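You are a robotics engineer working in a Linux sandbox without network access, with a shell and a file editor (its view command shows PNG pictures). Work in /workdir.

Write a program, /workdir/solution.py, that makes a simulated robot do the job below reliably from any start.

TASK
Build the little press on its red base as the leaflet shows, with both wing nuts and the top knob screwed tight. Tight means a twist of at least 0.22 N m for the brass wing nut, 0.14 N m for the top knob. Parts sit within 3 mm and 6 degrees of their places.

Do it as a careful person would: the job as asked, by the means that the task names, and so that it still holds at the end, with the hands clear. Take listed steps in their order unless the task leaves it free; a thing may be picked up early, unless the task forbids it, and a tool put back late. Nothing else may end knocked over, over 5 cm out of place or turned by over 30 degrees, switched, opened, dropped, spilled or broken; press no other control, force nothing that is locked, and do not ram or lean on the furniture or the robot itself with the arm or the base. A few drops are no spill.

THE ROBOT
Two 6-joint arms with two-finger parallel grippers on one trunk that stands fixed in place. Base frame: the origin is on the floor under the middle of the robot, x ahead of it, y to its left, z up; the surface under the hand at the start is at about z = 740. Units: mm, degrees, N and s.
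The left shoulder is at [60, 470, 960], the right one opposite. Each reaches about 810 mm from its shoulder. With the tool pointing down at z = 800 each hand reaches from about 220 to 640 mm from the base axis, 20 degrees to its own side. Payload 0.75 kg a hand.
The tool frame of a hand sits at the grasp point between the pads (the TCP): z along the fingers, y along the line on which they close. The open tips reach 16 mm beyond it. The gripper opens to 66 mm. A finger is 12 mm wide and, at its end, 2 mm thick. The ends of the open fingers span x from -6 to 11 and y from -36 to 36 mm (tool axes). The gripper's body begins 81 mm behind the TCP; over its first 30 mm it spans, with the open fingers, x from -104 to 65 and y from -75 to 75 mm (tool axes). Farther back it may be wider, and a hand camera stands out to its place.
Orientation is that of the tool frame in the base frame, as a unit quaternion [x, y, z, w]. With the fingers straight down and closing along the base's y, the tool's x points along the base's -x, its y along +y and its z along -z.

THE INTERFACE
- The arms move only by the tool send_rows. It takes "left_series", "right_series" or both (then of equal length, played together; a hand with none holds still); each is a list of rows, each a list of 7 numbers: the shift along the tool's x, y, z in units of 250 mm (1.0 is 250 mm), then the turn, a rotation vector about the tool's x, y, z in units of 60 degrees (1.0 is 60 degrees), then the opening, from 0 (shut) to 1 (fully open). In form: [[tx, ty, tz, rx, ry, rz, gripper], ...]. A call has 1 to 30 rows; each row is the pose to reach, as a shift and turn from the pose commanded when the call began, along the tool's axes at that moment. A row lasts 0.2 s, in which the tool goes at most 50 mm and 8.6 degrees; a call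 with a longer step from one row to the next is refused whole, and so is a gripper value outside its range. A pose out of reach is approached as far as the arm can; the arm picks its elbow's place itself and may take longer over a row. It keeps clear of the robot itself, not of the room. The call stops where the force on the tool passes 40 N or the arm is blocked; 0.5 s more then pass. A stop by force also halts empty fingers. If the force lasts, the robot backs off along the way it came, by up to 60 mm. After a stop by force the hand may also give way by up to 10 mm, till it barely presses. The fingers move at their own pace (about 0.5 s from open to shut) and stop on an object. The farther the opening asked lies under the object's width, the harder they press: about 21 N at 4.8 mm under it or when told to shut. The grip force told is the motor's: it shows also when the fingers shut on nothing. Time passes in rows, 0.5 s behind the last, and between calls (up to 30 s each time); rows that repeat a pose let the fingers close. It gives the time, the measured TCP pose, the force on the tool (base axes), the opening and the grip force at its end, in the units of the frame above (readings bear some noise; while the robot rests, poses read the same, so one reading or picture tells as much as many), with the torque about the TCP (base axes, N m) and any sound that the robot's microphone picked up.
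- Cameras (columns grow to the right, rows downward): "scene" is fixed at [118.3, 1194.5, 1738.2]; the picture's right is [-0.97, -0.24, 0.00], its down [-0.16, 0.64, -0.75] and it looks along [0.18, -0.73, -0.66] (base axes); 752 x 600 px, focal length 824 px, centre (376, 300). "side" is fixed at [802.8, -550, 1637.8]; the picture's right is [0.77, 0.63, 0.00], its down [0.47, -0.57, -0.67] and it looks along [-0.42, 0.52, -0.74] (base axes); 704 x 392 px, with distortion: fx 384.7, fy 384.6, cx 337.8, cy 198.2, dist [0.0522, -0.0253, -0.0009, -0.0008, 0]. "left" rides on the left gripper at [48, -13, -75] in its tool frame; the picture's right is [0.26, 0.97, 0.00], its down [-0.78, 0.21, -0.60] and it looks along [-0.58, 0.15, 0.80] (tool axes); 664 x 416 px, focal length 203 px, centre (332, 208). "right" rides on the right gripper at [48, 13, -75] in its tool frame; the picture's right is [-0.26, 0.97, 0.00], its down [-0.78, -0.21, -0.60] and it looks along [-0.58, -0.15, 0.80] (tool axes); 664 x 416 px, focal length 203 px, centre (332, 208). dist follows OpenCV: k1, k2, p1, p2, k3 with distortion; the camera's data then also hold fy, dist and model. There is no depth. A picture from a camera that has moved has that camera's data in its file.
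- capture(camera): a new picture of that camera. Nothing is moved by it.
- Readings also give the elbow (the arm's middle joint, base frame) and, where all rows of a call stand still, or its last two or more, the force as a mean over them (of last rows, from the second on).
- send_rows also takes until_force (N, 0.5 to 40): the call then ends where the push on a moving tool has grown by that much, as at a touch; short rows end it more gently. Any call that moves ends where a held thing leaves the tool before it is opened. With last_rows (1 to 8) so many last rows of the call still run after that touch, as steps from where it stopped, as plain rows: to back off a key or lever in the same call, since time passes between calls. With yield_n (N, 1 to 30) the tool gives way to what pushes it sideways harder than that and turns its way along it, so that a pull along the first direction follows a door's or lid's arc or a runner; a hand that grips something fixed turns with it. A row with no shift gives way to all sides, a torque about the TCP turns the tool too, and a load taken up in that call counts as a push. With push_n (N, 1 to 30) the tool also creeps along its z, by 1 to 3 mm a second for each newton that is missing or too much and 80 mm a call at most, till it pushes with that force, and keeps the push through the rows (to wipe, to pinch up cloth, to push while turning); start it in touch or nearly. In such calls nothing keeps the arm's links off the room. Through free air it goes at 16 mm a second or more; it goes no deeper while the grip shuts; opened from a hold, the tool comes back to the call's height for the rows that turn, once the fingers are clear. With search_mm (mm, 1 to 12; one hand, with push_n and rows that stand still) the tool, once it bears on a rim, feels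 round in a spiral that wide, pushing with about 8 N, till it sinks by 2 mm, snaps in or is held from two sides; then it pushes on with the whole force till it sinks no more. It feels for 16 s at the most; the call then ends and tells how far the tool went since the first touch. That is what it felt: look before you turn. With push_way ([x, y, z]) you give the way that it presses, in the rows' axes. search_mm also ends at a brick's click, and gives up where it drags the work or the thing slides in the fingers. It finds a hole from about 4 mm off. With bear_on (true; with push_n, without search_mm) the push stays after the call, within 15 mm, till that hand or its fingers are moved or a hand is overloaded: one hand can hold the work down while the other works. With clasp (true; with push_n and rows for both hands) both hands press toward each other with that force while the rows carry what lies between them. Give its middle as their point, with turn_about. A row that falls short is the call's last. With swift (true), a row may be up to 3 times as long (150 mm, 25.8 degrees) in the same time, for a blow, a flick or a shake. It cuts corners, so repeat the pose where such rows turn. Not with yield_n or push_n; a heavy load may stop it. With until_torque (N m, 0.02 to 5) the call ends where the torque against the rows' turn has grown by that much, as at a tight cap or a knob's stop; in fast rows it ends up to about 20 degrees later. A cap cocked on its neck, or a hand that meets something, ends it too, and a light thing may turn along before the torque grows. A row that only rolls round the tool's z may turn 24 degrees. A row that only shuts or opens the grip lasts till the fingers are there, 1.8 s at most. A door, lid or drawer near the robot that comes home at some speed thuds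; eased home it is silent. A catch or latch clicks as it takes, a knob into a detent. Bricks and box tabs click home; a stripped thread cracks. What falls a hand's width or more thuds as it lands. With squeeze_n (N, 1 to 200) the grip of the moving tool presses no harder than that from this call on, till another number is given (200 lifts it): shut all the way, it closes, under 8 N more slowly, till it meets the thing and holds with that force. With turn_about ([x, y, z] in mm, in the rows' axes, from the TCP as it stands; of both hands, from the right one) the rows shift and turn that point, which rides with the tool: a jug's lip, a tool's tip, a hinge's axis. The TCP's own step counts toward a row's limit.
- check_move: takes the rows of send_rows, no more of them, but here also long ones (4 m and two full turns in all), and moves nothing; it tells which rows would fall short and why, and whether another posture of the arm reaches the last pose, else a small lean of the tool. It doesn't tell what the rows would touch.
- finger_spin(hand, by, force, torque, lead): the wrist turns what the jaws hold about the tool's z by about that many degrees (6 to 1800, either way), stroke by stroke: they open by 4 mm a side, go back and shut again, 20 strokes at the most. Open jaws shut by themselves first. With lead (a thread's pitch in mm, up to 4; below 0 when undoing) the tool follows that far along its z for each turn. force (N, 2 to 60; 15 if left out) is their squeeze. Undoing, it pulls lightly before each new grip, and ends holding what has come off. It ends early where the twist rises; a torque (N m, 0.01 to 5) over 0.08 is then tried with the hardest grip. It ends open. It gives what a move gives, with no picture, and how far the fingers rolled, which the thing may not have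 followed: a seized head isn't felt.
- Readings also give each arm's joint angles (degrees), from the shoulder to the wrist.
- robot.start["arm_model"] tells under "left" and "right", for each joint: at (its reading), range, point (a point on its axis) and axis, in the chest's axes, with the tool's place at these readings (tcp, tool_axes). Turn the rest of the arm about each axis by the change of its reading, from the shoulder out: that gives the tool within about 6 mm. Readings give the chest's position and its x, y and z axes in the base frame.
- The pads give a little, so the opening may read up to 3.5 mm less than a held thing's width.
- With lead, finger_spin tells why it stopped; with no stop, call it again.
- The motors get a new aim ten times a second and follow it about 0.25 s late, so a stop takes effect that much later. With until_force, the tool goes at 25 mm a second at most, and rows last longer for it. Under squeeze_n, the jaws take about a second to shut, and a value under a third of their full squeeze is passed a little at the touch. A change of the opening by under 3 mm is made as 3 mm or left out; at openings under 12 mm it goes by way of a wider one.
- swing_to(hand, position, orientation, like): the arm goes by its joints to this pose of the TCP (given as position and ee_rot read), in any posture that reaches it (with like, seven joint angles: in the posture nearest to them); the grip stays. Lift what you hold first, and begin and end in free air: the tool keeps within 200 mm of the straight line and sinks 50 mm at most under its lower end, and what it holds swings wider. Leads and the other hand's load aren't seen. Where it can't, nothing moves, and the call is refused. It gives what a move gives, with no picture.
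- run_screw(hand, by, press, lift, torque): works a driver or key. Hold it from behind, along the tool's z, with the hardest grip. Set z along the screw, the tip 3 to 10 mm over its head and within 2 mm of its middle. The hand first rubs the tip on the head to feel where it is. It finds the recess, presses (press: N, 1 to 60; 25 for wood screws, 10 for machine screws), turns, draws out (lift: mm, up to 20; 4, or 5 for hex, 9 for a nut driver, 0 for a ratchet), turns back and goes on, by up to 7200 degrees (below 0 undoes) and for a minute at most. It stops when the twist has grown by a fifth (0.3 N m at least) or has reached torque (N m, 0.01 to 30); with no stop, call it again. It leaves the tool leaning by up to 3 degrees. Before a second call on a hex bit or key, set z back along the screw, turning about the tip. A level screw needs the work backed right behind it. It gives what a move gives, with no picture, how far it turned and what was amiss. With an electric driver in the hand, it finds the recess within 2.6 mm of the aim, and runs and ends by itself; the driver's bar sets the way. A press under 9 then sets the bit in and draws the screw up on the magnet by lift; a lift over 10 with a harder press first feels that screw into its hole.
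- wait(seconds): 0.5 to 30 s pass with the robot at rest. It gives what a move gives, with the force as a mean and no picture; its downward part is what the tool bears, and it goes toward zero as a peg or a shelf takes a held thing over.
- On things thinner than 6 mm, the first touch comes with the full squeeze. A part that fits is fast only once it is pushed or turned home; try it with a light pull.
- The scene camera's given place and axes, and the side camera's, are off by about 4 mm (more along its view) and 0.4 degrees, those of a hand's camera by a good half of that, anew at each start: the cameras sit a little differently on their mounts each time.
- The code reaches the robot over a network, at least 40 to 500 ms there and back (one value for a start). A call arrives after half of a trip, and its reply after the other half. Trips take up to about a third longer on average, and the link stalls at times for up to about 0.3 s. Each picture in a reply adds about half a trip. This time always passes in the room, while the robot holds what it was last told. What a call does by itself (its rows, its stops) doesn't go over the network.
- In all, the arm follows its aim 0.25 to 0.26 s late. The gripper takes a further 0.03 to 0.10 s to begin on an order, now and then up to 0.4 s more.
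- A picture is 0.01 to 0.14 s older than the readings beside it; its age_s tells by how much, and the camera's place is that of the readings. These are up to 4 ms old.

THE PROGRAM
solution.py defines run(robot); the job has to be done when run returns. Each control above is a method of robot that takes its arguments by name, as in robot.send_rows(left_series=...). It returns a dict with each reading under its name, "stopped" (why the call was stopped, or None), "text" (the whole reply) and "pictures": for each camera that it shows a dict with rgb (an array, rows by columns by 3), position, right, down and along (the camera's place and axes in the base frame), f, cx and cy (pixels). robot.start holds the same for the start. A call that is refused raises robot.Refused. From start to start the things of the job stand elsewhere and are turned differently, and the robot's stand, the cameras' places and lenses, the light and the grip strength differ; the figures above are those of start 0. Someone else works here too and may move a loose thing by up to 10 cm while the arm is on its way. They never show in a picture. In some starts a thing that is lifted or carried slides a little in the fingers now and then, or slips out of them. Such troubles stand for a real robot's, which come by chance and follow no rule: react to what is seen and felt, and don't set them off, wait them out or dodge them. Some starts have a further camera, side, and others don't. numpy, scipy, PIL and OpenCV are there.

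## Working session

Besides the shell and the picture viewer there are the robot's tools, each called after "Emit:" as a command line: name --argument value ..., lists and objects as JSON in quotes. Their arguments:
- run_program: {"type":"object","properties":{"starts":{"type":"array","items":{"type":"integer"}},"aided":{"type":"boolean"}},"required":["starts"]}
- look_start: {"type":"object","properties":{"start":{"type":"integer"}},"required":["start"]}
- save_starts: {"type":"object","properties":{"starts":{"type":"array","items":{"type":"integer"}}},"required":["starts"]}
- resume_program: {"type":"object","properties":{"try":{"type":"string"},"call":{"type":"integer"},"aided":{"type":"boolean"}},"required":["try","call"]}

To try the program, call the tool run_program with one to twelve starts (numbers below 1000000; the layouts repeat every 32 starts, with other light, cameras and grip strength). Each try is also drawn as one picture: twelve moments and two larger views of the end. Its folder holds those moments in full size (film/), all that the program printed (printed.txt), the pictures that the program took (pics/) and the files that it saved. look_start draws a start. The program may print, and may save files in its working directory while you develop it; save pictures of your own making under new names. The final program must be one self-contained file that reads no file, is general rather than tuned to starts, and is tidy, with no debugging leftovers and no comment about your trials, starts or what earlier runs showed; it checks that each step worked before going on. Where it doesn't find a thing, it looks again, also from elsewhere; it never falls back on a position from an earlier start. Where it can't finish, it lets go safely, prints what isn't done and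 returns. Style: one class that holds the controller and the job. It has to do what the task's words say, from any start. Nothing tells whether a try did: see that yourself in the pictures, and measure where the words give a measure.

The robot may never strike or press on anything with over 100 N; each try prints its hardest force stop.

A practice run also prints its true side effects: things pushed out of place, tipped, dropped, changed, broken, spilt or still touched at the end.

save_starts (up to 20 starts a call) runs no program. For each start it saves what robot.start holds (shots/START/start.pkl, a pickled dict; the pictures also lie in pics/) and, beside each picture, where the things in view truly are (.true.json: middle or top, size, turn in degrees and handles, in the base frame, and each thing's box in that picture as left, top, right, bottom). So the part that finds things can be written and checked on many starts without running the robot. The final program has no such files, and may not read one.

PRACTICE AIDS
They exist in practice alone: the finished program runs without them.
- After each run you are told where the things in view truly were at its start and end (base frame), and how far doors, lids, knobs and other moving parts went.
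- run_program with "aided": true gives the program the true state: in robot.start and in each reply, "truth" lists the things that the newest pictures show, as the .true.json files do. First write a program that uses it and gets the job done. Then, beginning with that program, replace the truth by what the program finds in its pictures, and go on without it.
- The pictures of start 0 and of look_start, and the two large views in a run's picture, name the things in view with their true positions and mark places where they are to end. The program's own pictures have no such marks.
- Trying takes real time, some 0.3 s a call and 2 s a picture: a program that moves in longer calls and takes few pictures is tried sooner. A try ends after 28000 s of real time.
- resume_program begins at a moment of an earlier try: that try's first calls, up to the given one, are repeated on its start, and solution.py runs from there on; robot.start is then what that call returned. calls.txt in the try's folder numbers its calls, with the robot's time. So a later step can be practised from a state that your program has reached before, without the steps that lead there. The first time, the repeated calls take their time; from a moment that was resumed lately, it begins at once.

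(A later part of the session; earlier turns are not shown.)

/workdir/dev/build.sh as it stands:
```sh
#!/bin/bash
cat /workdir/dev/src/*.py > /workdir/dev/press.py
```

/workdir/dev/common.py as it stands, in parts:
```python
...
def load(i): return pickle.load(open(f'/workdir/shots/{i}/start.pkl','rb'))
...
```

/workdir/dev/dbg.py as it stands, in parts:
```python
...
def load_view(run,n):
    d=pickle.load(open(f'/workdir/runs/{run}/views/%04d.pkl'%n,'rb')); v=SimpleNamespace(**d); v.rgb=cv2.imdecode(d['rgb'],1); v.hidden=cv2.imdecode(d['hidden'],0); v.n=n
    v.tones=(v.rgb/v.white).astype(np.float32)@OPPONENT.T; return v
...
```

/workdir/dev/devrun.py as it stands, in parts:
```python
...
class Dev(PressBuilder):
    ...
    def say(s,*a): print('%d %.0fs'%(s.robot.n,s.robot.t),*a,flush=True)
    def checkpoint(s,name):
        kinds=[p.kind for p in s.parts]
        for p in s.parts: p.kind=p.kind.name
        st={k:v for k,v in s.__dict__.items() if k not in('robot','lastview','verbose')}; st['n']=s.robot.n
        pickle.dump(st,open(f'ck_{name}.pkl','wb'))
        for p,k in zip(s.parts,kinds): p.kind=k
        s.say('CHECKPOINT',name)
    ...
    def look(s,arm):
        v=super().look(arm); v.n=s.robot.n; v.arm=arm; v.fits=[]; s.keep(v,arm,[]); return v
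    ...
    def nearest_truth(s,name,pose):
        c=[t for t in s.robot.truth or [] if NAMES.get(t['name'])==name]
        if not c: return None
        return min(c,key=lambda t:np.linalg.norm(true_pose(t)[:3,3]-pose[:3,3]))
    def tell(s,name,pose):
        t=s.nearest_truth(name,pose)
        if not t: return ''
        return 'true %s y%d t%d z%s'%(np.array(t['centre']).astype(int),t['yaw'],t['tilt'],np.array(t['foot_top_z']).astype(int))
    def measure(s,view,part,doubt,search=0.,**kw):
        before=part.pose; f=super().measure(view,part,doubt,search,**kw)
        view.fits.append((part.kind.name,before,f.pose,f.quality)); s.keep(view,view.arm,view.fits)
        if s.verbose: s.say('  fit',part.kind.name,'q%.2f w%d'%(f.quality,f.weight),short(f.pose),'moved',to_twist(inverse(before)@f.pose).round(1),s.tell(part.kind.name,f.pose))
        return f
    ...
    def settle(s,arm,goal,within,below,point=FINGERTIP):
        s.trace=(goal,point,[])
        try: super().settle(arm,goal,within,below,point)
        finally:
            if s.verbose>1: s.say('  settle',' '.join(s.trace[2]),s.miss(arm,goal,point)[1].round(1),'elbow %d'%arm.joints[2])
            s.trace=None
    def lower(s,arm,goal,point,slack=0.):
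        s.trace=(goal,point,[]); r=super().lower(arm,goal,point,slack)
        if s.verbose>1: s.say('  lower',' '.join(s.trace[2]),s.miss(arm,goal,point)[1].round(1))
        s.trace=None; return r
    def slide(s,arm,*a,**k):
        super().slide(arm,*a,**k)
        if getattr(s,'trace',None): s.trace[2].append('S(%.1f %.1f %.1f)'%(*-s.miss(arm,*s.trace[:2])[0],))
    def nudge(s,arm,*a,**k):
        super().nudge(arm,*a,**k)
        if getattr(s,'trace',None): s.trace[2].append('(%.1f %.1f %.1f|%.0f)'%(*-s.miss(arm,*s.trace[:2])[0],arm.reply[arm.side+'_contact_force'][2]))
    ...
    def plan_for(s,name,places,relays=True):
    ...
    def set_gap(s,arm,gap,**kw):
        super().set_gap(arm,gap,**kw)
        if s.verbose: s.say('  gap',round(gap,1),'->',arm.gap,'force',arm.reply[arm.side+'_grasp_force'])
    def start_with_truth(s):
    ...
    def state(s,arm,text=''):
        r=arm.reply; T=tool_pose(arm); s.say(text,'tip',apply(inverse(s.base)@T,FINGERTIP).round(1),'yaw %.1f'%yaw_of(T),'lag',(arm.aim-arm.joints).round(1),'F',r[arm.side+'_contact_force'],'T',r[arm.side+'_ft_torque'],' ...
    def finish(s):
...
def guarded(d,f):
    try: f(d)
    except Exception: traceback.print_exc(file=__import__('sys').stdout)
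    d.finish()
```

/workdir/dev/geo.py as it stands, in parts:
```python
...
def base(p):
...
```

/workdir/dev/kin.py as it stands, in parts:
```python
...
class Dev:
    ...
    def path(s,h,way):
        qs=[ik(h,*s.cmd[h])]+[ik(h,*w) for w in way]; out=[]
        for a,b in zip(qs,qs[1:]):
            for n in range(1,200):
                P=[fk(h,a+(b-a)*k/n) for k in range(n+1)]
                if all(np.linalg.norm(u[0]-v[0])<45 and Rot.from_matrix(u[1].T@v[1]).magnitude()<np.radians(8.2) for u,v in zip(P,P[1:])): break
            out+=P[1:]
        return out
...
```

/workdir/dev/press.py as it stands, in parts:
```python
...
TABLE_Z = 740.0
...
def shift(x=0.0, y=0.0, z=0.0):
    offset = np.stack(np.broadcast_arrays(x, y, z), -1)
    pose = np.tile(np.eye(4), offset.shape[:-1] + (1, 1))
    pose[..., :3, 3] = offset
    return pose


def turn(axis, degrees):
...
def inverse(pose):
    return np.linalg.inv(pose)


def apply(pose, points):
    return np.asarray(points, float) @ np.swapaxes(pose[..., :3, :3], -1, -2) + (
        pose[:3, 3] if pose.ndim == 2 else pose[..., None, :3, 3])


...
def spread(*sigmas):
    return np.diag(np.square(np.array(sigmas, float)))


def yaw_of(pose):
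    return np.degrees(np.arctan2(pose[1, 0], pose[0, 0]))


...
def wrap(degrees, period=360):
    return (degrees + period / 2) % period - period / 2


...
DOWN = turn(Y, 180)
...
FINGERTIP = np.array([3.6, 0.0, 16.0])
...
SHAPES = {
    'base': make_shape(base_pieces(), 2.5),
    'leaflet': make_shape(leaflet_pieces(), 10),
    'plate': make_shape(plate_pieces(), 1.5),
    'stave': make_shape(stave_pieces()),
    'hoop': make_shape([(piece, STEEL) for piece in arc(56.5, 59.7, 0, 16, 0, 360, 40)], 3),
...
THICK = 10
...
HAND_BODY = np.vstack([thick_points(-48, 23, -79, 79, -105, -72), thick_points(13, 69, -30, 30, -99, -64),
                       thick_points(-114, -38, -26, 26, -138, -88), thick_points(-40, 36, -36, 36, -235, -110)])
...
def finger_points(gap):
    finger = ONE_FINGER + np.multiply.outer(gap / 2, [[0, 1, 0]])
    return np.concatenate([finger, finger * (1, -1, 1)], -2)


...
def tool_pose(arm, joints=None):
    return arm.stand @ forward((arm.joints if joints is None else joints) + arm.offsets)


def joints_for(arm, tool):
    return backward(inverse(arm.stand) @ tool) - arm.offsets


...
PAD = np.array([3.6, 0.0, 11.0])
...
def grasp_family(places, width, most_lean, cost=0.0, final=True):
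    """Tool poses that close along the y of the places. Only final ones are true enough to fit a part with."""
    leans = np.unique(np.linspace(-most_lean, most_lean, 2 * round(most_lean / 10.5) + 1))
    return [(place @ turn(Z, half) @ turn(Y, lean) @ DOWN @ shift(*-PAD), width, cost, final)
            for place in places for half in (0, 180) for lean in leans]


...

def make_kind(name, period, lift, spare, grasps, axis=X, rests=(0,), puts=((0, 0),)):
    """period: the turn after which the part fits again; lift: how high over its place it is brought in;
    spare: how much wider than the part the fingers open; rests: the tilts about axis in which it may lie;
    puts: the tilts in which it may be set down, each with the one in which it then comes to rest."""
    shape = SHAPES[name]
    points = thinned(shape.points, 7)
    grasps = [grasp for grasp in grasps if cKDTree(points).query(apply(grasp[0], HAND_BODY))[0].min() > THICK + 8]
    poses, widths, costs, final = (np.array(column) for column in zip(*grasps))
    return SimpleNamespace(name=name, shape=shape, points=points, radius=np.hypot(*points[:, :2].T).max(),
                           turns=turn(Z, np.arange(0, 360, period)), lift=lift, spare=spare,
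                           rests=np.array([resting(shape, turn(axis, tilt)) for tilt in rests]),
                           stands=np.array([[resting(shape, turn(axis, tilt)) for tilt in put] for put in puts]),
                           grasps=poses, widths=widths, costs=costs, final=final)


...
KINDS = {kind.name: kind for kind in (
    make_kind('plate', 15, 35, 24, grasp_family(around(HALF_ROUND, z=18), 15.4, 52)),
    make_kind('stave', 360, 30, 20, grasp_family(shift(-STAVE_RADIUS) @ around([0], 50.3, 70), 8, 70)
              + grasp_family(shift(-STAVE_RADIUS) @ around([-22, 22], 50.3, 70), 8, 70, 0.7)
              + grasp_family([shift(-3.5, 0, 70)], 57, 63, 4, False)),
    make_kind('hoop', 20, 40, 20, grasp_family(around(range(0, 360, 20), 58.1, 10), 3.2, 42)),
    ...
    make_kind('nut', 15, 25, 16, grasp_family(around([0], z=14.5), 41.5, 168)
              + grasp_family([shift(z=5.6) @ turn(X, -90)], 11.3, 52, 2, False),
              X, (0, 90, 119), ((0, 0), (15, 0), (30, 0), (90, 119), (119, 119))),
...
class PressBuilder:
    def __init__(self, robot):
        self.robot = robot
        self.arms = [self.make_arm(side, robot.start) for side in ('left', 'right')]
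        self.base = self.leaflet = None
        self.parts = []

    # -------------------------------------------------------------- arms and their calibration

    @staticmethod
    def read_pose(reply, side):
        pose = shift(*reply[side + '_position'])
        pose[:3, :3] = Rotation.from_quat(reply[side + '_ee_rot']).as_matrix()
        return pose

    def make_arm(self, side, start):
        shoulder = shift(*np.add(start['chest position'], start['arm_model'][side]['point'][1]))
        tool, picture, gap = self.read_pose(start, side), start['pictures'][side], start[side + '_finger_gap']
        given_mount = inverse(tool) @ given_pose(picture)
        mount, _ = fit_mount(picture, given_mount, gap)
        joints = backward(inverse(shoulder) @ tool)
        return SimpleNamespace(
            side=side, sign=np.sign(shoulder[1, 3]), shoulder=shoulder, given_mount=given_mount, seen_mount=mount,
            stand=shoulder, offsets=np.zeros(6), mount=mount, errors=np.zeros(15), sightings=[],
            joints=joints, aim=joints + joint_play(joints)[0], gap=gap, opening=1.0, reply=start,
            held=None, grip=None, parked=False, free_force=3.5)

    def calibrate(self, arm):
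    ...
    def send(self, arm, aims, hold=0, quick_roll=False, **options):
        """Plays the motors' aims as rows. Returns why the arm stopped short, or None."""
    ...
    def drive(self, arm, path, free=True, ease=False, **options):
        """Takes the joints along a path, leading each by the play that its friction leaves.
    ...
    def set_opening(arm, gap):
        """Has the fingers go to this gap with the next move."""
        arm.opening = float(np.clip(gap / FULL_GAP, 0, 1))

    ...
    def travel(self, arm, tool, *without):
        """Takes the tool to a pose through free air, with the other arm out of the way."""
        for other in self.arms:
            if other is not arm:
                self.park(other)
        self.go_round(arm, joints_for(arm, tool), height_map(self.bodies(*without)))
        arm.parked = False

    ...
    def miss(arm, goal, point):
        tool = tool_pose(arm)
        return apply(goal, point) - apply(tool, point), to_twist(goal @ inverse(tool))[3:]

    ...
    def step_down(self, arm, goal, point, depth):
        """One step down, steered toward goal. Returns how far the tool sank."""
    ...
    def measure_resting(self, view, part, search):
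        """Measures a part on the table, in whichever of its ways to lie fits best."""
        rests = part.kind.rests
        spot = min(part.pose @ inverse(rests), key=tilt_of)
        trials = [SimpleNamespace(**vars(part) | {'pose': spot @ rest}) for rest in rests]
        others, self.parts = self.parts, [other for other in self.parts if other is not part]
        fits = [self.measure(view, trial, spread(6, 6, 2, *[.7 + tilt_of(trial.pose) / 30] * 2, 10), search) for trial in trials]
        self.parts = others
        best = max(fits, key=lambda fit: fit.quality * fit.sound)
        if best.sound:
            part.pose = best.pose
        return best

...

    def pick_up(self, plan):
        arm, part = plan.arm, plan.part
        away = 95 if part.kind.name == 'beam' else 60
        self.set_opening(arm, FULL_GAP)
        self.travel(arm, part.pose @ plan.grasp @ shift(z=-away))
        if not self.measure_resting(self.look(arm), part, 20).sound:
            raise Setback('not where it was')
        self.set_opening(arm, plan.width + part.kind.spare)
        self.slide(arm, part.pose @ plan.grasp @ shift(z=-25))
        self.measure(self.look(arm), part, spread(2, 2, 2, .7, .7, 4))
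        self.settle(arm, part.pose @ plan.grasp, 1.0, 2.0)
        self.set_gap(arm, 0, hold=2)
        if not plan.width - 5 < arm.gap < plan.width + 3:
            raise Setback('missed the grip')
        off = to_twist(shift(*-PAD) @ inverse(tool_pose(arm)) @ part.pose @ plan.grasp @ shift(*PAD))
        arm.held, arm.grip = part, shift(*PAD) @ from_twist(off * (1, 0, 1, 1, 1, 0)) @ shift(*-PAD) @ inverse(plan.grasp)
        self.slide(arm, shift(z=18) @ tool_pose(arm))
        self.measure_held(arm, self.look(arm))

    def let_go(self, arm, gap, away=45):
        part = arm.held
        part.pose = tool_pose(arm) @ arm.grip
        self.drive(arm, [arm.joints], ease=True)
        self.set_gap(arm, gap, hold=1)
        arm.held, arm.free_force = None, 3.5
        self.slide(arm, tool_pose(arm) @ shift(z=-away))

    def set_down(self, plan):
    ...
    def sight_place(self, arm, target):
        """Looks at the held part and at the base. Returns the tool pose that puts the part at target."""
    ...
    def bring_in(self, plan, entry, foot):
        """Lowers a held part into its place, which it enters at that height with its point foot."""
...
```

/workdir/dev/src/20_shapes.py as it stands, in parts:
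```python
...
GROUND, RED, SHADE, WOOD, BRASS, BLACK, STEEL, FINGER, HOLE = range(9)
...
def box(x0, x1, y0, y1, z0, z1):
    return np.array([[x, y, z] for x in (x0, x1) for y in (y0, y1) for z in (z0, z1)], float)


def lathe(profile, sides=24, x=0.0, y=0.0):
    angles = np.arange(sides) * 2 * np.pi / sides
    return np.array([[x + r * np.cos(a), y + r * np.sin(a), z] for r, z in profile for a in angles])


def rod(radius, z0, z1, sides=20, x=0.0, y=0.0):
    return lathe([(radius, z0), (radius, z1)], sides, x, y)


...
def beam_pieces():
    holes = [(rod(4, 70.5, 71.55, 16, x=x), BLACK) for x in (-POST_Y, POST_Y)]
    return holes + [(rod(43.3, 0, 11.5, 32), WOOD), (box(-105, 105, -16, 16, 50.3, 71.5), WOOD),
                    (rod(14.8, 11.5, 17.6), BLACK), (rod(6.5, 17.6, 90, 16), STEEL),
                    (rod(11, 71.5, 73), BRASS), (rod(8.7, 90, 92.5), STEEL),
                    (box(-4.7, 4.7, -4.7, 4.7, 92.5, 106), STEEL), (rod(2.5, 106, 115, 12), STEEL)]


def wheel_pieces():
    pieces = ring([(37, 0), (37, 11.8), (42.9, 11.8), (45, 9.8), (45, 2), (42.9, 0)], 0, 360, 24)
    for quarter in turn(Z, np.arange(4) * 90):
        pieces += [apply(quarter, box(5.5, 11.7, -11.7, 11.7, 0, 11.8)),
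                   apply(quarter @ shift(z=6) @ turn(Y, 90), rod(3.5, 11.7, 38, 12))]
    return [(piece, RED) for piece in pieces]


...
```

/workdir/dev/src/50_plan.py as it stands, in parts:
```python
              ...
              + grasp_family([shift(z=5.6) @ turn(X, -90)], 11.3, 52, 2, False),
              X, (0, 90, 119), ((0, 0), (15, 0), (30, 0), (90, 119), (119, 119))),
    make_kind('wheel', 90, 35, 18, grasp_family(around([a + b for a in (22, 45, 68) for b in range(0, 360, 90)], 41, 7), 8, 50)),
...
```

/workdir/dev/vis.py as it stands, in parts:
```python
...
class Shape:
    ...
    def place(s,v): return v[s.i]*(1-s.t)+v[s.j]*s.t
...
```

```bash
cd /workdir/dev; python - <<'E'
p='src/20_shapes.py'; s=open(p).read()
old=s[s.index("                    (rod(14.8, 11.5, 17.6)"):s.index('def wheel_pieces')]
new='''                    (rod(14.8, 11.5, 17.6), BLACK), (rod(6.5, 17.6, 92.5, 16), STEEL),
                    (apply(turn(Z, 30), rod(13, 71.5, 75, 6)), BRASS), (rod(9.3, 92.5, 96), STEEL),
                    (box(-4.9, 4.9, -4.9, 4.9, 96, 106), STEEL), (lathe([(3, 106), (3, 113), (1.8, 115)], 12), STEEL)]


'''
s=s.replace(old,new); open(p,'w').write(s)
p='src/50_plan.py'; s=open(p).read()
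s=s.replace("(90, 119), (119, 119)","(90, 90), (119, 119)"); open(p,'w').write(s)
E
./build.sh; cd ..; cat > solution.py <<'E'
import sys; sys.path.insert(0,'/workdir/dev')
from devrun import *
def roll(d,arm,to,first=False,**k):
    aim=arm.aim.copy(); aim[5]=to; return d.send(arm,[arm.aim]*first+[aim],quick_roll=True,**k)
def tq(arm):
    return -np.dot(arm.reply[arm.side+'_ft_torque'],tool_pose(arm)[:3,2])
def about(p,a): return shift(*p)@turn(Z,a)@shift(*-p)
def driver(arm,p,lean,depth,r):
    w=p-arm.shoulder[:3,3]; T=shift(*p)@turn(Z,np.degrees(np.arctan2(w[1],w[0])))@turn(Y,-lean)@DOWN@shift(z=-depth)
    j=joints_for(arm,T); j[5]=r; return tool_pose(arm,j)
def put_on(d,name,place,tests):
    while True:
        plan=d.plan_for(name,[place]); 
        if plan.final: plan.grasp=plan.grasp@shift(2.6,0,2)
        d.pick_up(plan)
        if plan.final: break
        d.set_down(plan)
    arm=plan.arm
    d.travel(arm,shift(z=25)@plan.target@inverse(arm.grip)); goal=d.sight_place(arm,plan.target)
    d.slide(arm,shift(z=20)@goal,shift(z=14)@goal); goal=d.sight_place(arm,plan.target); target=plan.target
    for angle in tests:
        point=arm.grip[:3,3]
        d.settle(arm,shift(z=7)@goal,.6,4,point); d.lower(arm,goal,point); d.state(arm,'down'); d.sight_place(arm,target)
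        if angle:
            T=tool_pose(arm); c=apply(T,point)
            d.drive(arm,joints_for(arm,shift(z=-2)@about(c,-np.linspace(0,angle,angle//7+2)[1:])@T),free=False); d.state(arm,'turned %d'%angle); d.sight_place(arm,target)
            target=target@turn(Z,-angle); goal=target@inverse(arm.grip)
        z=tool_pose(arm)[2,3]
        for k in range(8):
            d.nudge(arm,(0,0,4),0,point); d.state(arm,'pull')
            if tool_pose(arm)[2,3]>z+2.5: break
        goal=d.sight_place(arm,target); t=d.nearest_truth(name,target)
        if t['foot_top_z'][0]<place[2,3]+2: d.say('ENGAGED'); break
    part=plan.part; d.let_go(arm,plan.width+16,35); part.pose=target; part.placed=True; d.measure(d.look(arm),part,spread(1,1,2,.5,.5,8)); return part,arm
def nut(d):
    part,arm=put_on(d,'nut',d.base@shift(0,-88,153),(0,15,15,30,40))
    lean=25; p=apply(d.base,(0,-88,148.5+16*np.sin(np.radians(lean))+4)); d.set_opening(arm,26)
    T=driver(arm,p,lean,12,0); wing=wrap(np.degrees(np.arctan2(T[1,1],T[0,1]))-yaw_of(part.pose),180)-30
    d.travel(arm,shift(z=40)@driver(arm,p,lean,12,wrap(wing+20,180)-80)); point=np.array([0,0,12.])
    for stroke in range(22):
        entry=wrap(wing+20,180)-80; T=driver(arm,p,lean,12,entry)
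        up=joints_for(arm,shift(z=34)@tool_pose(arm)) if stroke else arm.joints; back=joints_for(arm,shift(z=34)@T)
        d.drive(arm,[up]); d.drive(arm,[back],quick_roll=True,free=False)
        d.drive(arm,[joints_for(arm,shift(z=10)@T),joints_for(arm,shift(z=1)@T)]); d.say('miss',d.miss(arm,T,point)[0].round(1))
        way=d.miss(arm,T,point)[0]
        if np.abs(way).max()>1.5: d.step_down(arm,T,point,max(-way[2],0)); d.say('miss',d.miss(arm,T,point)[0].round(1))
        why=roll(d,arm,100,until_torque=.12); d.state(arm,'stroke %d %.2f'%(stroke,tq(arm))); wing=arm.joints[5]
        if stroke%2==0 or why: d.look(arm); d.say(d.tell('nut',part.pose))
        if why:
            while arm.aim[5]<167 and tq(arm)<1.0:
                roll(d,arm,arm.aim[5]+4); d.state(arm,'tight %.2f roll %.1f'%(tq(arm),arm.joints[5])); wing=arm.joints[5]
            d.look(arm); d.say(d.tell('nut',part.pose))
            if tq(arm)>.6: break
            roll(d,arm,arm.joints[5]-8)
    roll(d,arm,arm.joints[5]-8); d.slide(arm,shift(z=50)@tool_pose(arm)); d.measure(d.look(arm),part,spread(1,1,6,.5,.5,30))
def top(d):
    beam=d.base@shift(z=74)@turn(Z,90)
    while True:
        plan=d.plan_for('wheel',[beam@shift(z=96)]); d.pick_up(plan)
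        if plan.final: break
        d.set_down(plan)
    d.bring_in(plan,13.5,(0,0,0)); d.let_go(plan.arm,26); plan.part.placed=True; d.measure(d.look(plan.arm),plan.part,spread(2,2,2,1,1,4)); d.checkpoint('wheel')
    part,arm=put_on(d,'knob',beam@shift(z=114),(0,15,15,20)); d.checkpoint('knobon')
    for arm,lean,strokes,half in ((d.arms[1],30,5,35),(d.arms[0],0,12,150)):
        p=apply(part.pose,(0,0,16.5)); d.set_opening(arm,40); T=driver(arm,p,lean,10,-half); point=np.array([0,0,10.])
        d.travel(arm,shift(z=30)@T); d.measure(d.look(arm),part,spread(1,1,2,.5,.5,8)); d.settle(arm,T,1,1.5,point)
        for stroke in range(strokes):
            d.set_opening(arm,0); why=roll(d,arm,half,True,squeeze_n=8 if lean else 6); d.state(arm,'stroke %d %.2f'%(stroke,tq(arm))); t=tq(arm)
            d.look(arm); d.say(d.tell('knob',part.pose),arm.reply[arm.side+'_grasp_force'])
            d.set_opening(arm,38); roll(d,arm,-half,True)
            if not lean: d.nudge(arm,(0,0,-.8))
            if t>.13 and not lean: break
        if not lean:
            for sq in (6,10,14,200):
                d.set_opening(arm,0); d.send(arm,[arm.aim],hold=1,squeeze_n=sq)
                for k in range(7):
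                    roll(d,arm,arm.aim[5]+7); d.state(arm,'tight sq %d %.2f roll %.1f'%(sq,tq(arm),arm.joints[5]))
                d.look(arm); d.say(d.tell('knob',part.pose),arm.reply[arm.side+'_grasp_force'])
                d.set_gap(arm,38)
        d.send(arm,[arm.aim],squeeze_n=200); d.slide(arm,shift(z=50)@tool_pose(arm))
def job(d):
    d.verbose=2
    nut(d); d.checkpoint('nutdone'); top(d)
def run(robot): guarded(Dev(robot,'016_start0/ck_beam'),job)
E
```

```text
(no output)
```

Emit:
resume_program --try "016_start0" --call 69 --aided true

```text
start 0: the program ran to its end; ended at 176 s after 42 calls; force stops 0; side effects: none; picture: runs/019_start0/film.png
truly, at the start (base frame, mm): drain plate middle [471.0, 288.0, 753.0], turned -15.0 degrees; stave panel middle [270.0, 28.0, 780.0], turned -128.0 degrees; stave panel middle [517.0, 142.0, 780.0], turned -66.0 degrees; stave panel middle [296.0, 545.0, 780.0], turned 10.0 degrees; stave panel middle [285.0, 105.0, 780.0], turned -111.0 degrees; stave panel middle [258.0, 379.0, 780.0], turned 150.0 degrees; press hoop middle [361.0, -326.0, 748.0], turned -128.0 degrees; press beam middle [602.0, -274.0, 797.0], turned -86.0 degrees; hand wheel middle [476.0, -106.0, 746.0], turned 157.0 degrees; brass wing nut middle [377.0, -133.0, 749.0], turned 135.0 degrees; brass wing nut middle [549.0, 5.0, 749.0], turned -129.0 degrees; top knob middle [515.0, -244.0, 751.0], turned 50.0 degrees
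truly, at the end (base frame, mm): drain plate middle [471.0, 288.0, 753.0], turned -15.0 degrees; stave panel middle [270.0, 28.0, 780.0], turned -128.0 degrees; stave panel middle [517.0, 142.0, 780.0], turned -66.0 degrees; stave panel middle [296.0, 545.0, 780.0], turned 10.0 degrees; stave panel middle [285.0, 105.0, 780.0], turned -111.0 degrees; stave panel middle [258.0, 379.0, 780.0], turned 150.0 degrees; press hoop middle [361.0, -326.0, 748.0], turned -128.0 degrees; press beam middle [410.0, 50.0, 871.0], turned -90.0 degrees; hand wheel middle [476.0, -106.0, 746.0], turned 157.0 degrees; brass wing nut middle [450.0, -211.0, 749.0], turned -117.0 degrees; brass wing nut middle [549.0, 5.0, 749.0], turned -129.0 degrees; top knob middle [515.0, -244.0, 751.0], turned 50.0 degrees; leaflet middle [762.0, 95.0, 873.0], turned -96.0 degrees
 -> 27.8 force 0.0
91 150s   fit nut q0.19 w113 [444.3 -215.6 740.4 yaw -123.5 tilt 0.0] moved [ 7.8 -2.1  0.4 -0.   0.  -3.5] true [ 450 -211  749] y-117 t90 z[734 764]
91 150s   fit nut q0.46 w122 [461.5 -210.9 746.7 yaw -117.3 tilt 87.8] moved [-5.  -1.8  0.8 -2.   2.6  6.4] true [ 450 -211  749] y-117 t90 z[734 764]
91 150s   fit nut q0.39 w143 [459.1 -211.5 752.1 yaw -118.9 tilt 121.8] moved [-3.2 -0.9 -0.1  2.9  2.   1.4] true [ 450 -211  749] y-117 t90 z[734 764]
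91 150s PLAN nut right cost 10.4 final False lean 35 22 [461.5 -210.9 746.7 yaw -117.3 tilt 87.8] -> [448.6 -212.4 744.2 yaw 150.0 tilt 30.0]
93 161s   fit nut q0.24 w146 [445.3 -218.3 738.8 yaw -116.4 tilt 6.7] moved [13.   0.6 -1.3  0.2  0.   0.9] true [ 450 -211  749] y-117 t90 z[734 764]
93 161s   fit nut q0.55 w167 [460.9 -212.3 747.8 yaw -113.9 tilt 85.7] moved [ 1.6  1.  -0.1 -1.7  3.2  2.6] true [ 450 -211  749] y-117 t90 z[734 764]
93 161s   fit nut q0.45 w131 [461.2 -211.0 751.7 yaw -112.3 tilt 116.3] moved [ 0.8 -0.9 -2.7  0.1  4.2 -2.4] true [ 450 -211  749] y-117 t90 z[734 764]
95 162s   fit nut q0.52 w157 [461.4 -212.9 746.6 yaw -115.8 tilt 85.7] moved [ 0.2 -1.2 -0.8 -0.4 -2.  -0.1] true [ 450 -211  749] y-117 t90 z[734 764]
111 176s   settle S(-1.2 -2.7 6.5) (-0.7 -1.8 6.1|13) S(0.1 0.1 6.6) (0.2 0.9 5.8|12) S(-0.4 0.6 6.6) (-0.1 1.1 6.2|11) S(1.3 3.7 8.8) (0.9 3.0 6.1|10) S(-0.0 -1.6 6.9) (0.4 -0.9 5.9|14) S(0.0 -1.3 6.4) (1.0 -0.1 6.4|10) S(0.3 0.4 6.8) (0.6 1.2 5.9|11) S(-0.5 -0.0 6.5) (0.2 0.5 6.2|12) [0.2 0.1 0.2] elbow 94
Traceback (most recent call last):
  File "/workdir/dev/devrun.py", line 117, in guarded
    try: f(d)
         ~^^^
  File "solution.py", line 83, in job
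    nut(d); d.checkpoint('nutdone'); top(d)
    ~~~^^^
  File "solution.py", line 36, in nut
    part,arm=put_on(d,'nut',d.base@shift(0,-88,153),(0,15,15,30,40))
             ~~~~~~^^^^^^^^^^^^^^^^^^^^^^^^^^^^^^^^^^^^^^^^^^^^^^^^^
  File "solution.py", line 15, in put_on
    d.pick_up(plan)
    ~~~~~~~~~^^^^^^
  File "/workdir/dev/press.py", line 1060, in pick_up
    self.settle(arm, part.pose @ plan.grasp, 1.0, 2.0)
    ~~~~~~~~~~~^^^^^^^^^^^^^^^^^^^^^^^^^^^^^^^^^^^^^^^
  File "/workdir/dev/devrun.py", line 67, in settle
    try: super().settle(arm,goal,within,below,point)
         ~~~~~~~~~~~~~~^^^^^^^^^^^^^^^^^^^^^^^^^^^^^
  File "/workdir/dev/press.py", line 979, in settle
    raise Setback('the hand does not come to rest in its place')
press.Setback: the hand does not come to rest in its place
```

```bash
cd /workdir/dev; cat > t28.py <<'E'
from dbg import *
v=load_view('019_start0',95); T=v.tool@shift(z=25)
print('tool axes',T[:3,:3].round(2),T[:3,3], 'joints',v.joints)
for k,P in v.bodies: print(k,P[:3,3].round(0))
B=apply(T,HAND_BODY); i=B[:,2].argsort()[:4]; print(B[i],HAND_BODY[i])
for k,P in v.bodies:
    d=cKDTree(apply(P,SHAPES[k].points)).query(B)[0]; print(k,round(d.min()-THICK,1),HAND_BODY[d.argmin()])
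calls=pickle.load(open('../runs/019_start0/calls.pkl','rb'))
for c in calls[-18:]:
    r=c[3]
    if 'right_position' in r: print(c[0],r['right_position'],r['right_contact_force'],r['right_ft_torque'])
E
python t28.py; python show.py 019_start0 93 95 all full cols=2 size=900; ls ../runs/019_start0/film
```

```text
tool axes [[ 0.8  -0.4   0.45]
 [-0.27 -0.9  -0.33]
 [ 0.54  0.15 -0.83]] [ 441.03 -202.88  756.76] joints [ 50.85  38.34  97.57 -47.11  52.78 -78.66]
base [410.  55. 740.]
plate [471. 288. 740.]
stave [270.  28. 740.]
stave [517. 142. 740.]
stave [296. 545. 740.]
stave [285. 105. 740.]
stave [258. 379. 740.]
hoop [ 361. -326.  740.]
beam [409.  55. 814.]
wheel [ 476. -106.  740.]
nut [ 461. -213.  747.]
nut [558.  -2. 749.]
knob [ 515. -244.  740.]
[[ 320.32 -128.08  779.35]
 [ 316.04 -137.73  780.91]
 [ 311.77 -147.38  782.46]
 [ 307.49 -157.03  784.01]] [[-104.    -16.    -98.  ]
 [-104.     -5.33  -98.  ]
 [-104.      5.33  -98.  ]
 [-104.     16.    -98.  ]]
base 48.3 [-38. -69. -82.]
plate 349.5 [-38. -69. -95.]
stave 119.2 [-104.  -16. -128.]
stave 237.8 [-25.25 -69.   -95.  ]
stave 610.6 [-38. -69. -95.]
stave 200.7 [-38. -69. -95.]
stave 455.7 [ -30.  -26. -225.]
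hoop 60.4 [-38.  69. -82.]
beam 60.9 [  0.25 -69.   -95.  ]
wheel 43.1 [-38. -69. -82.]
nut 72.6 [ 23.    -6.67 -74.  ]
nut 148.0 [ 13. -69. -82.]
knob 99.5 [ 59.     6.67 -74.  ]
94 [433.9, -194.8, 780.3] [-4.2, -4.4, 5.0] [-0.26, 0.04, -0.26]
96 [443.4, -205.4, 764.1] [-7.7, -8.0, 4.9] [-0.14, 0.08, -0.18]
97 [443.9, -204.5, 763.6] [-11.9, -9.5, 13.3] [-0.04, 0.04, -0.14]
98 [444.7, -202.8, 764.2] [-7.1, -7.3, 5.1] [-0.34, 0.04, -0.17]
99 [444.8, -201.9, 763.4] [-11.9, -12.0, 12.3] [0.25, 0.04, 0.03]
100 [444.2, -202.2, 764.2] [-7.5, -7.7, 4.7] [-0.3, 0.1, -0.28]
101 [444.5, -201.6, 763.8] [-10.6, -9.3, 10.6] [-0.04, 0.01, -0.19]
102 [445.8, -199.3, 766.4] [-1.0, -1.0, 5.1] [-0.21, 0.11, -0.23]
103 [445.4, -199.8, 763.6] [-7.9, -7.6, 9.6] [0.42, -0.12, 0.28]
104 [444.6, -204.4, 764.5] [-3.9, -2.3, 4.4] [-0.35, 0.05, -0.21]
105 [445.0, -203.7, 763.5] [-11.3, -11.2, 13.9] [0.55, -0.01, 0.19]
106 [444.7, -204.0, 764.0] [-0.8, -0.2, 4.9] [-0.28, 0.11, -0.25]
107 [445.5, -202.9, 763.9] [-2.1, 0.4, 10.0] [-0.15, 0.04, -0.24]
108 [444.9, -202.4, 764.4] [-3.7, -4.2, 4.7] [-0.27, 0.09, -0.29]
109 [445.1, -201.6, 763.4] [-5.8, -5.8, 10.8] [0.04, -0.17, -0.03]
110 [444.2, -202.8, 764.1] [-8.6, -8.2, 6.4] [-0.24, 0.11, -0.29]
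111 [444.8, -202.2, 763.8] [-12.1, -10.6, 12.2] [0.21, 0.04, -0.04]
00_119s.png
01_131s.png
02_131s.png
03_142s.png
04_142s.png
05_150s.png
06_150s.png
07_161s.png
08_161s.png
09_170s.png
10_170s.png
11_176s.png
```

View /workdir/view/a.png

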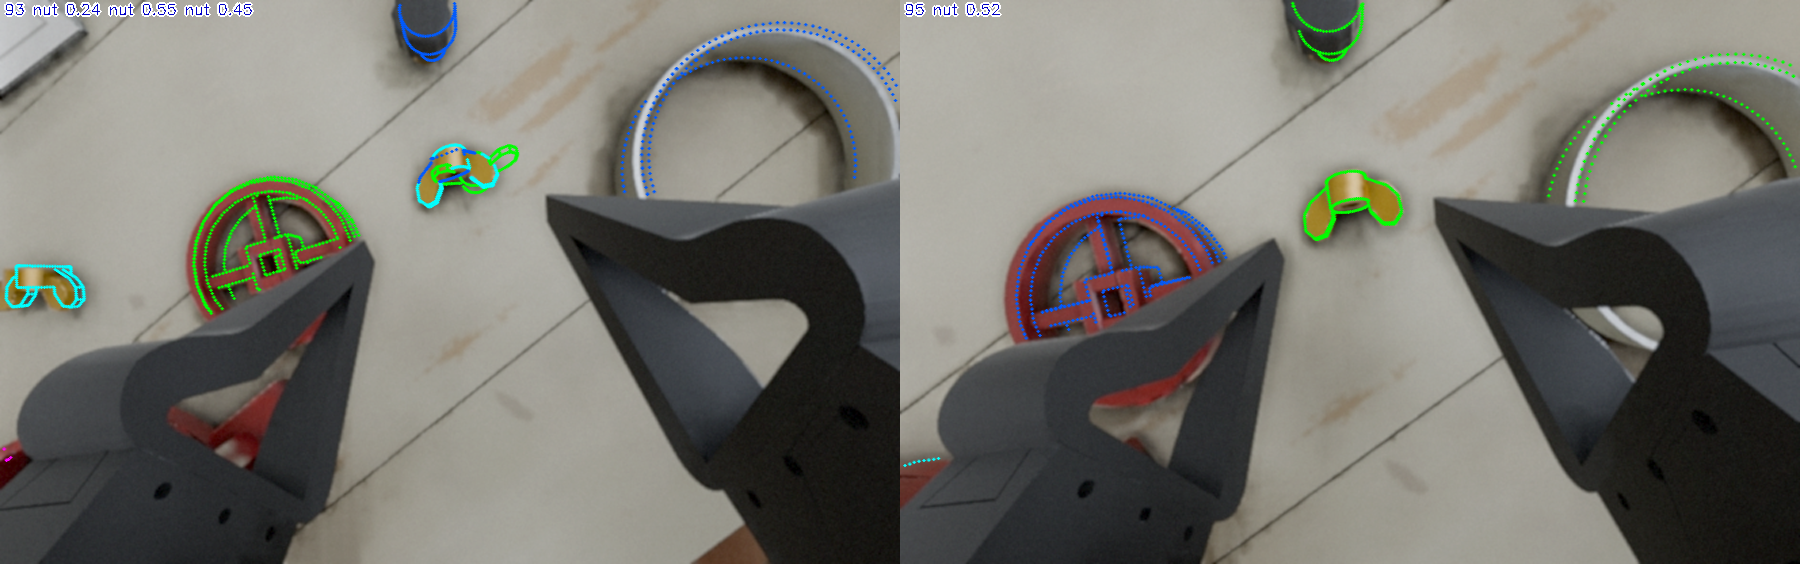

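```bash
cd /workdir/dev; python - <<'E'
p='src/50_plan.py'; s=open(p).read()
s=s.replace('''def make_kind(''','''def spot_of(pose, rest):
    """The place on the table at which the resting pose rest comes nearest to pose."""
    spot = pose @ inverse(rest)
    yaw = np.degrees(np.arctan2(spot[1, 0] - spot[0, 1], spot[0, 0] + spot[1, 1]))
    return shift(*spot[:2, 3], TABLE_Z) @ turn(Z, yaw)


def nearest_rest(kind, pose):
    return max(kind.rests, key=lambda rest: rest[2, :3] @ pose[2, :3])


def make_kind(''')
open(p,'w').write(s)
p='src/65_hands.py'; s=open(p).read()
s=s.replace('''        spot = min(part.pose @ inverse(rests), key=tilt_of)
''','''        spot = spot_of(part.pose, nearest_rest(part.kind, part.pose))
''')
s=s.replace("spread(6, 6, 2, *[.7","spread(6, 6, 1, *[.7")
s=s.replace('''        self.slide(arm, part.pose @ plan.grasp @ shift(z=-25))
        self.measure(self.look(arm), part, spread(2, 2, 2, .7, .7, 4))
        self.settle(arm, part.pose @ plan.grasp, 1.0, 2.0)
''','''        self.slide(arm, self.grasp_pose(plan) @ shift(z=-25))
        self.measure(self.look(arm), part, spread(2, 2, .7, .7, .7, 4))
        self.settle(arm, self.grasp_pose(plan), 1.0, 2.0)
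''')
s=s.replace('''    def pick_up(self''','''    @staticmethod
    def grasp_pose(plan):
        """The tool pose for a grasp on a part as it rests, with the fingertips clear of the table."""
        kind, pose = plan.part.kind, plan.part.pose
        rest = nearest_rest(kind, pose)
        level = spot_of(pose, rest) @ rest
        tool = shift(*apply(pose @ plan.grasp, PAD) - apply(level @ plan.grasp, PAD)) @ level @ plan.grasp
        lowest = apply(tool, finger_points(np.array(plan.width + kind.spare)))[:, 2].min()
        return shift(z=max(TABLE_Z + 1.5 - lowest, 0)) @ tool

    def pick_up(self''')
open(p,'w').write(s)
E
./build.sh; python -c "
from press import *
print(finger_points(np.array(30.)).shape)"
```

```text
(252, 3)
```

Emit:
resume_program --try "016_start0" --call 69 --aided true

```text
start 0: the program ran to its end; ended at 155 s after 25 calls; force stops 0; side effects: none; picture: runs/020_start0/film.png
truly, at the start (base frame, mm): drain plate middle [471.0, 288.0, 753.0], turned -15.0 degrees; stave panel middle [270.0, 28.0, 780.0], turned -128.0 degrees; stave panel middle [517.0, 142.0, 780.0], turned -66.0 degrees; stave panel middle [296.0, 545.0, 780.0], turned 10.0 degrees; stave panel middle [285.0, 105.0, 780.0], turned -111.0 degrees; stave panel middle [258.0, 379.0, 780.0], turned 150.0 degrees; press hoop middle [361.0, -326.0, 748.0], turned -128.0 degrees; press beam middle [602.0, -274.0, 797.0], turned -86.0 degrees; hand wheel middle [476.0, -106.0, 746.0], turned 157.0 degrees; brass wing nut middle [377.0, -133.0, 749.0], turned 135.0 degrees; brass wing nut middle [549.0, 5.0, 749.0], turned -129.0 degrees; top knob middle [515.0, -244.0, 751.0], turned 50.0 degrees
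truly, at the end (base frame, mm): drain plate middle [471.0, 288.0, 753.0], turned -15.0 degrees; stave panel middle [270.0, 28.0, 780.0], turned -128.0 degrees; stave panel middle [517.0, 142.0, 780.0], turned -66.0 degrees; stave panel middle [296.0, 545.0, 780.0], turned 10.0 degrees; stave panel middle [285.0, 105.0, 780.0], turned -111.0 degrees; stave panel middle [258.0, 379.0, 780.0], turned 150.0 degrees; press hoop middle [361.0, -326.0, 748.0], turned -128.0 degrees; press beam middle [410.0, 50.0, 871.0], turned -90.0 degrees; hand wheel middle [476.0, -106.0, 746.0], turned 157.0 degrees; brass wing nut middle [410.0, -195.0, 748.0], turned -128.0 degrees; brass wing nut middle [549.0, 5.0, 749.0], turned -129.0 degrees; top knob middle [515.0, -244.0, 751.0], turned 50.0 degrees; leaflet middle [762.0, 95.0, 873.0], turned -96.0 degrees
lt 114.4] moved [ 1.2  1.1  2.  -4.6 -1.1 -2.4] true [ 377 -133  749] y135 t90 z[740 758]
73 129s   fit nut q0.58 w110 [370.3 -137.8 748.6 yaw 134.7 tilt 90.7] moved [ 0.   0.1 -0.4  0.  -0.4 -0.2] true [ 377 -133  749] y135 t90 z[740 758]
77 133s   settle S(0.5 0.6 9.3) (0.2 0.2 3.8|4) (0.3 0.9 2.1|5) (-1.1 -0.6 -1.5|3) [ 0.2 -0.1 -0.1] elbow 92
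78 134s   gap 0 -> 10.7 force 21.2
80 135s   fit nut q0.39 w60 [368.1 -140.6 764.5 yaw 134.7 tilt 91.5] moved [-0.8 -0.7  0.1 -0.   0.   0.7] true [ 374 -136  766] y135 t90 z[753 779]
82 139s   fit nut q0.37 w61 [457.8 -214.1 773.8 yaw -120.1 tilt 89.8] moved [-0.1 -0.5  0.  -0.  -0.   0.3] true [ 446 -214  775] y-120 t88 z[762 788]
88 144s   lower (1.6 2.0 6.5|5) (0.5 -0.4 3.1|3) (-0.7 -1.2 0.2|4) (0.3 -0.7 -0.4|7) (0.5 -0.6 -0.5|12) [ 0.3  0.1 -0.3]
90 146s   gap 27.3 -> 27.8 force 0.0
92 147s   fit nut q0.21 w90 [446.8 -200.0 740.1 yaw -120.1 tilt 0.0] moved [-7.1 -7.7  0.1  0.  -0.  -0.1] true [ 440 -212  793] y-119 t89 z[780 806]
92 147s   fit nut q0.23 w101 [456.2 -201.7 748.4 yaw -127.0 tilt 90.7] moved [-10.3  -0.1   9.9   0.7  -7.    0.2] true [ 440 -212  793] y-119 t89 z[780 806]
92 147s   fit nut q0.24 w113 [457.6 -201.1 752.7 yaw -128.5 tilt 120.3] moved [-11.5   2.7   5.3   1.3  -6.9   5. ] true [ 440 -212  793] y-119 t89 z[780 806]
92 147s PLAN nut right cost 7.5 final False lean 37 22 [459.7 -215.6 748.5 yaw -120.0 tilt 90.0] -> [448.6 -212.4 744.2 yaw 150.0 tilt 30.0]
94 155s   fit nut q0.00 w160 [454.4 -208.8 740.1 yaw -119.8 tilt 0.0] moved [-3.3  3.2  0.1 -0.  -0.   0.2] true [ 410 -195  748] y-128 t119 z[734 761]
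94 155s   fit nut q0.00 w168 [461.3 -219.9 748.5 yaw -121.9 tilt 89.8] moved [ 3.   0.  -3.6 -0.2 -1.9 -0.3] true [ 410 -195  748] y-128 t119 z[734 761]
94 155s   fit nut q0.00 w134 [457.0 -214.6 752.9 yaw -120.2 tilt 119.1] moved [ 0.5 -0.1 -0.3  0.1 -0.2  0.1] true [ 410 -195  748] y-128 t119 z[734 761]
Traceback (most recent call last):
  File "/workdir/dev/devrun.py", line 117, in guarded
    try: f(d)
         ~^^^
  File "solution.py", line 83, in job
    nut(d); d.checkpoint('nutdone'); top(d)
    ~~~^^^
  File "solution.py", line 36, in nut
    part,arm=put_on(d,'nut',d.base@shift(0,-88,153),(0,15,15,30,40))
             ~~~~~~^^^^^^^^^^^^^^^^^^^^^^^^^^^^^^^^^^^^^^^^^^^^^^^^^
  File "solution.py", line 15, in put_on
    d.pick_up(plan)
    ~~~~~~~~~^^^^^^
  File "/workdir/dev/press.py", line 1077, in pick_up
    raise Setback('not where it was')
press.Setback: not where it was
```

```bash
cd /workdir/dev; python - <<'E'
p='src/50_plan.py'; s=open(p).read()
s=s.replace("grasp_family([shift(z=5.6) @ turn(X, -90)], 11.3, 52, 2, False)","grasp_family([shift(z=5.6) @ turn(X, -90) @ shift(z=2)], 11.3, 32, 3, False)")
open(p,'w').write(s)
E
./build.sh; python - <<'E'
from press import *
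k=KINDS['nut']; 
for g,w in zip(k.grasps,k.widths):
    if w<20: print(apply(k.rests[1]@g,FINGERTIP).round(1))
E
```

```text
[2.6 5.6 6.3]
[1.8 5.6 5.8]
[0.9 5.6 5.6]
[0.  5.6 5.5]
[-0.9  5.6  5.6]
[-1.8  5.6  5.8]
[-2.6  5.6  6.3]
[-2.6  5.6  6.3]
[-1.8  5.6  5.8]
[-0.9  5.6  5.6]
[-0.   5.6  5.5]
[0.9 5.6 5.6]
[1.8 5.6 5.8]
[2.6 5.6 6.3]
```

Emit:
resume_program --try "016_start0" --call 69 --aided true

```text
start 0: the program ran to its end; ended at 170 s after 39 calls; force stops 0; side effects: press nut0 is still touched; picture: runs/021_start0/film.png
truly, at the start (base frame, mm): drain plate middle [471.0, 288.0, 753.0], turned -15.0 degrees; stave panel middle [270.0, 28.0, 780.0], turned -128.0 degrees; stave panel middle [517.0, 142.0, 780.0], turned -66.0 degrees; stave panel middle [296.0, 545.0, 780.0], turned 10.0 degrees; stave panel middle [285.0, 105.0, 780.0], turned -111.0 degrees; stave panel middle [258.0, 379.0, 780.0], turned 150.0 degrees; press hoop middle [361.0, -326.0, 748.0], turned -128.0 degrees; press beam middle [602.0, -274.0, 797.0], turned -86.0 degrees; hand wheel middle [476.0, -106.0, 746.0], turned 157.0 degrees; brass wing nut middle [377.0, -133.0, 749.0], turned 135.0 degrees; brass wing nut middle [549.0, 5.0, 749.0], turned -129.0 degrees; top knob middle [515.0, -244.0, 751.0], turned 50.0 degrees
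truly, at the end (base frame, mm): drain plate middle [471.0, 288.0, 753.0], turned -15.0 degrees; stave panel middle [270.0, 28.0, 780.0], turned -128.0 degrees; stave panel middle [517.0, 142.0, 780.0], turned -66.0 degrees; stave panel middle [296.0, 545.0, 780.0], turned 10.0 degrees; stave panel middle [285.0, 105.0, 780.0], turned -111.0 degrees; stave panel middle [258.0, 379.0, 780.0], turned 150.0 degrees; press hoop middle [361.0, -326.0, 748.0], turned -128.0 degrees; press beam middle [410.0, 50.0, 871.0], turned -90.0 degrees; hand wheel middle [476.0, -106.0, 746.0], turned 157.0 degrees; brass wing nut middle [442.0, -225.0, 752.0], turned 60.0 degrees; brass wing nut middle [549.0, 5.0, 749.0], turned -129.0 degrees; top knob middle [515.0, -244.0, 751.0], turned 50.0 degrees; leaflet middle [762.0, 95.0, 873.0], turned -96.0 degrees
-0.  -1.2 -1.7  2.  -0.8] true [ 447 -216  749] y-120 t90 z[734 764]
93 154s   fit nut q0.14 w128 [458.5 -207.7 753.0 yaw -123.8 tilt 118.6] moved [-7.7  0.6  0.9 -0.4 -1.9  0.6] true [ 447 -216  749] y-120 t90 z[734 764]
95 156s   fit nut q0.32 w158 [458.0 -218.6 748.6 yaw -119.9 tilt 88.2] moved [ 0.4  0.1  0.2 -0.2  0.1 -0. ] true [ 447 -216  749] y-120 t90 z[734 764]
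98 158s   settle S(-0.3 -1.8 5.8) (0.4 0.6 2.1|6) (0.7 1.0 1.9|5) [-0.3  0.1 -0.2] elbow 102
99 160s   gap 0 -> 40.0 force 21.1
101 160s   fit nut q0.40 w118 [459.3 -218.2 765.2 yaw -119.6 tilt 87.8] moved [ 0.   0.3 -0.8 -0.2 -0.1  0.1] true [ 448 -216  765] y-120 t90 z[750 780]
103 165s   fit nut q0.44 w118 [450.0 -210.3 769.6 yaw 149.7 tilt 31.2] moved [-0.1 -0.7 -0.5  1.7  0.  -0.1] true [ 451 -210  780] y134 t32 z[762 797]
   STOPPED 108 stopped in row 1 (right hand): the held thing left the tool; the commanded pose is now the measured one
Traceback (most recent call last):
  File "/workdir/dev/devrun.py", line 117, in guarded
    try: f(d)
         ~^^^
  File "solution.py", line 83, in job
    nut(d); d.checkpoint('nutdone'); top(d)
    ~~~^^^
  File "solution.py", line 36, in nut
    part,arm=put_on(d,'nut',d.base@shift(0,-88,153),(0,15,15,30,40))
             ~~~~~~^^^^^^^^^^^^^^^^^^^^^^^^^^^^^^^^^^^^^^^^^^^^^^^^^
  File "solution.py", line 17, in put_on
    d.set_down(plan)
    ~~~~~~~~~~^^^^^^
  File "/workdir/dev/press.py", line 1104, in set_down
    self.lower(arm, goal, arm.grip[:3, 3])
    ~~~~~~~~~~^^^^^^^^^^^^^^^^^^^^^^^^^^^^
  File "/workdir/dev/devrun.py", line 72, in lower
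    s.trace=(goal,point,[]); r=super().lower(arm,goal,point,slack)
                               ~~~~~~~~~~~~~^^^^^^^^^^^^^^^^^^^^^^
  File "/workdir/dev/press.py", line 995, in lower
    slack = max(slack + 2.5 - self.step_down(arm, goal, point, 2.5), 0)
                              ~~~~~~~~~~~~~~^^^^^^^^^^^^^^^^^^^^^^^
  File "/workdir/dev/press.py", line 972, in step_down
    self.nudge(arm, (*np.clip(0.7 * way[:2], -2, 2), -depth), 0.6 * spin[2], point)
    ~~~~~~~~~~^^^^^^^^^^^^^^^^^^^^^^^^^^^^^^^^^^^^^^^^^^^^^^^^^^^^^^^^^^^^^^^^^^^^^
  File "/workdir/dev/devrun.py", line 79, in nudge
    super().nudge(arm,*a,**k)
    ~~~~~~~~~~~~~^^^^^^^^^^^^
  File "/workdir/dev/press.py", line 958, in nudge
    raise Setback('stopped on the way: ' + arm.reply['stopped'])
press.Setback: stopped on the way: stopped in row 1 (right hand): the held thing left the tool; the commanded pose is now the measured one
```

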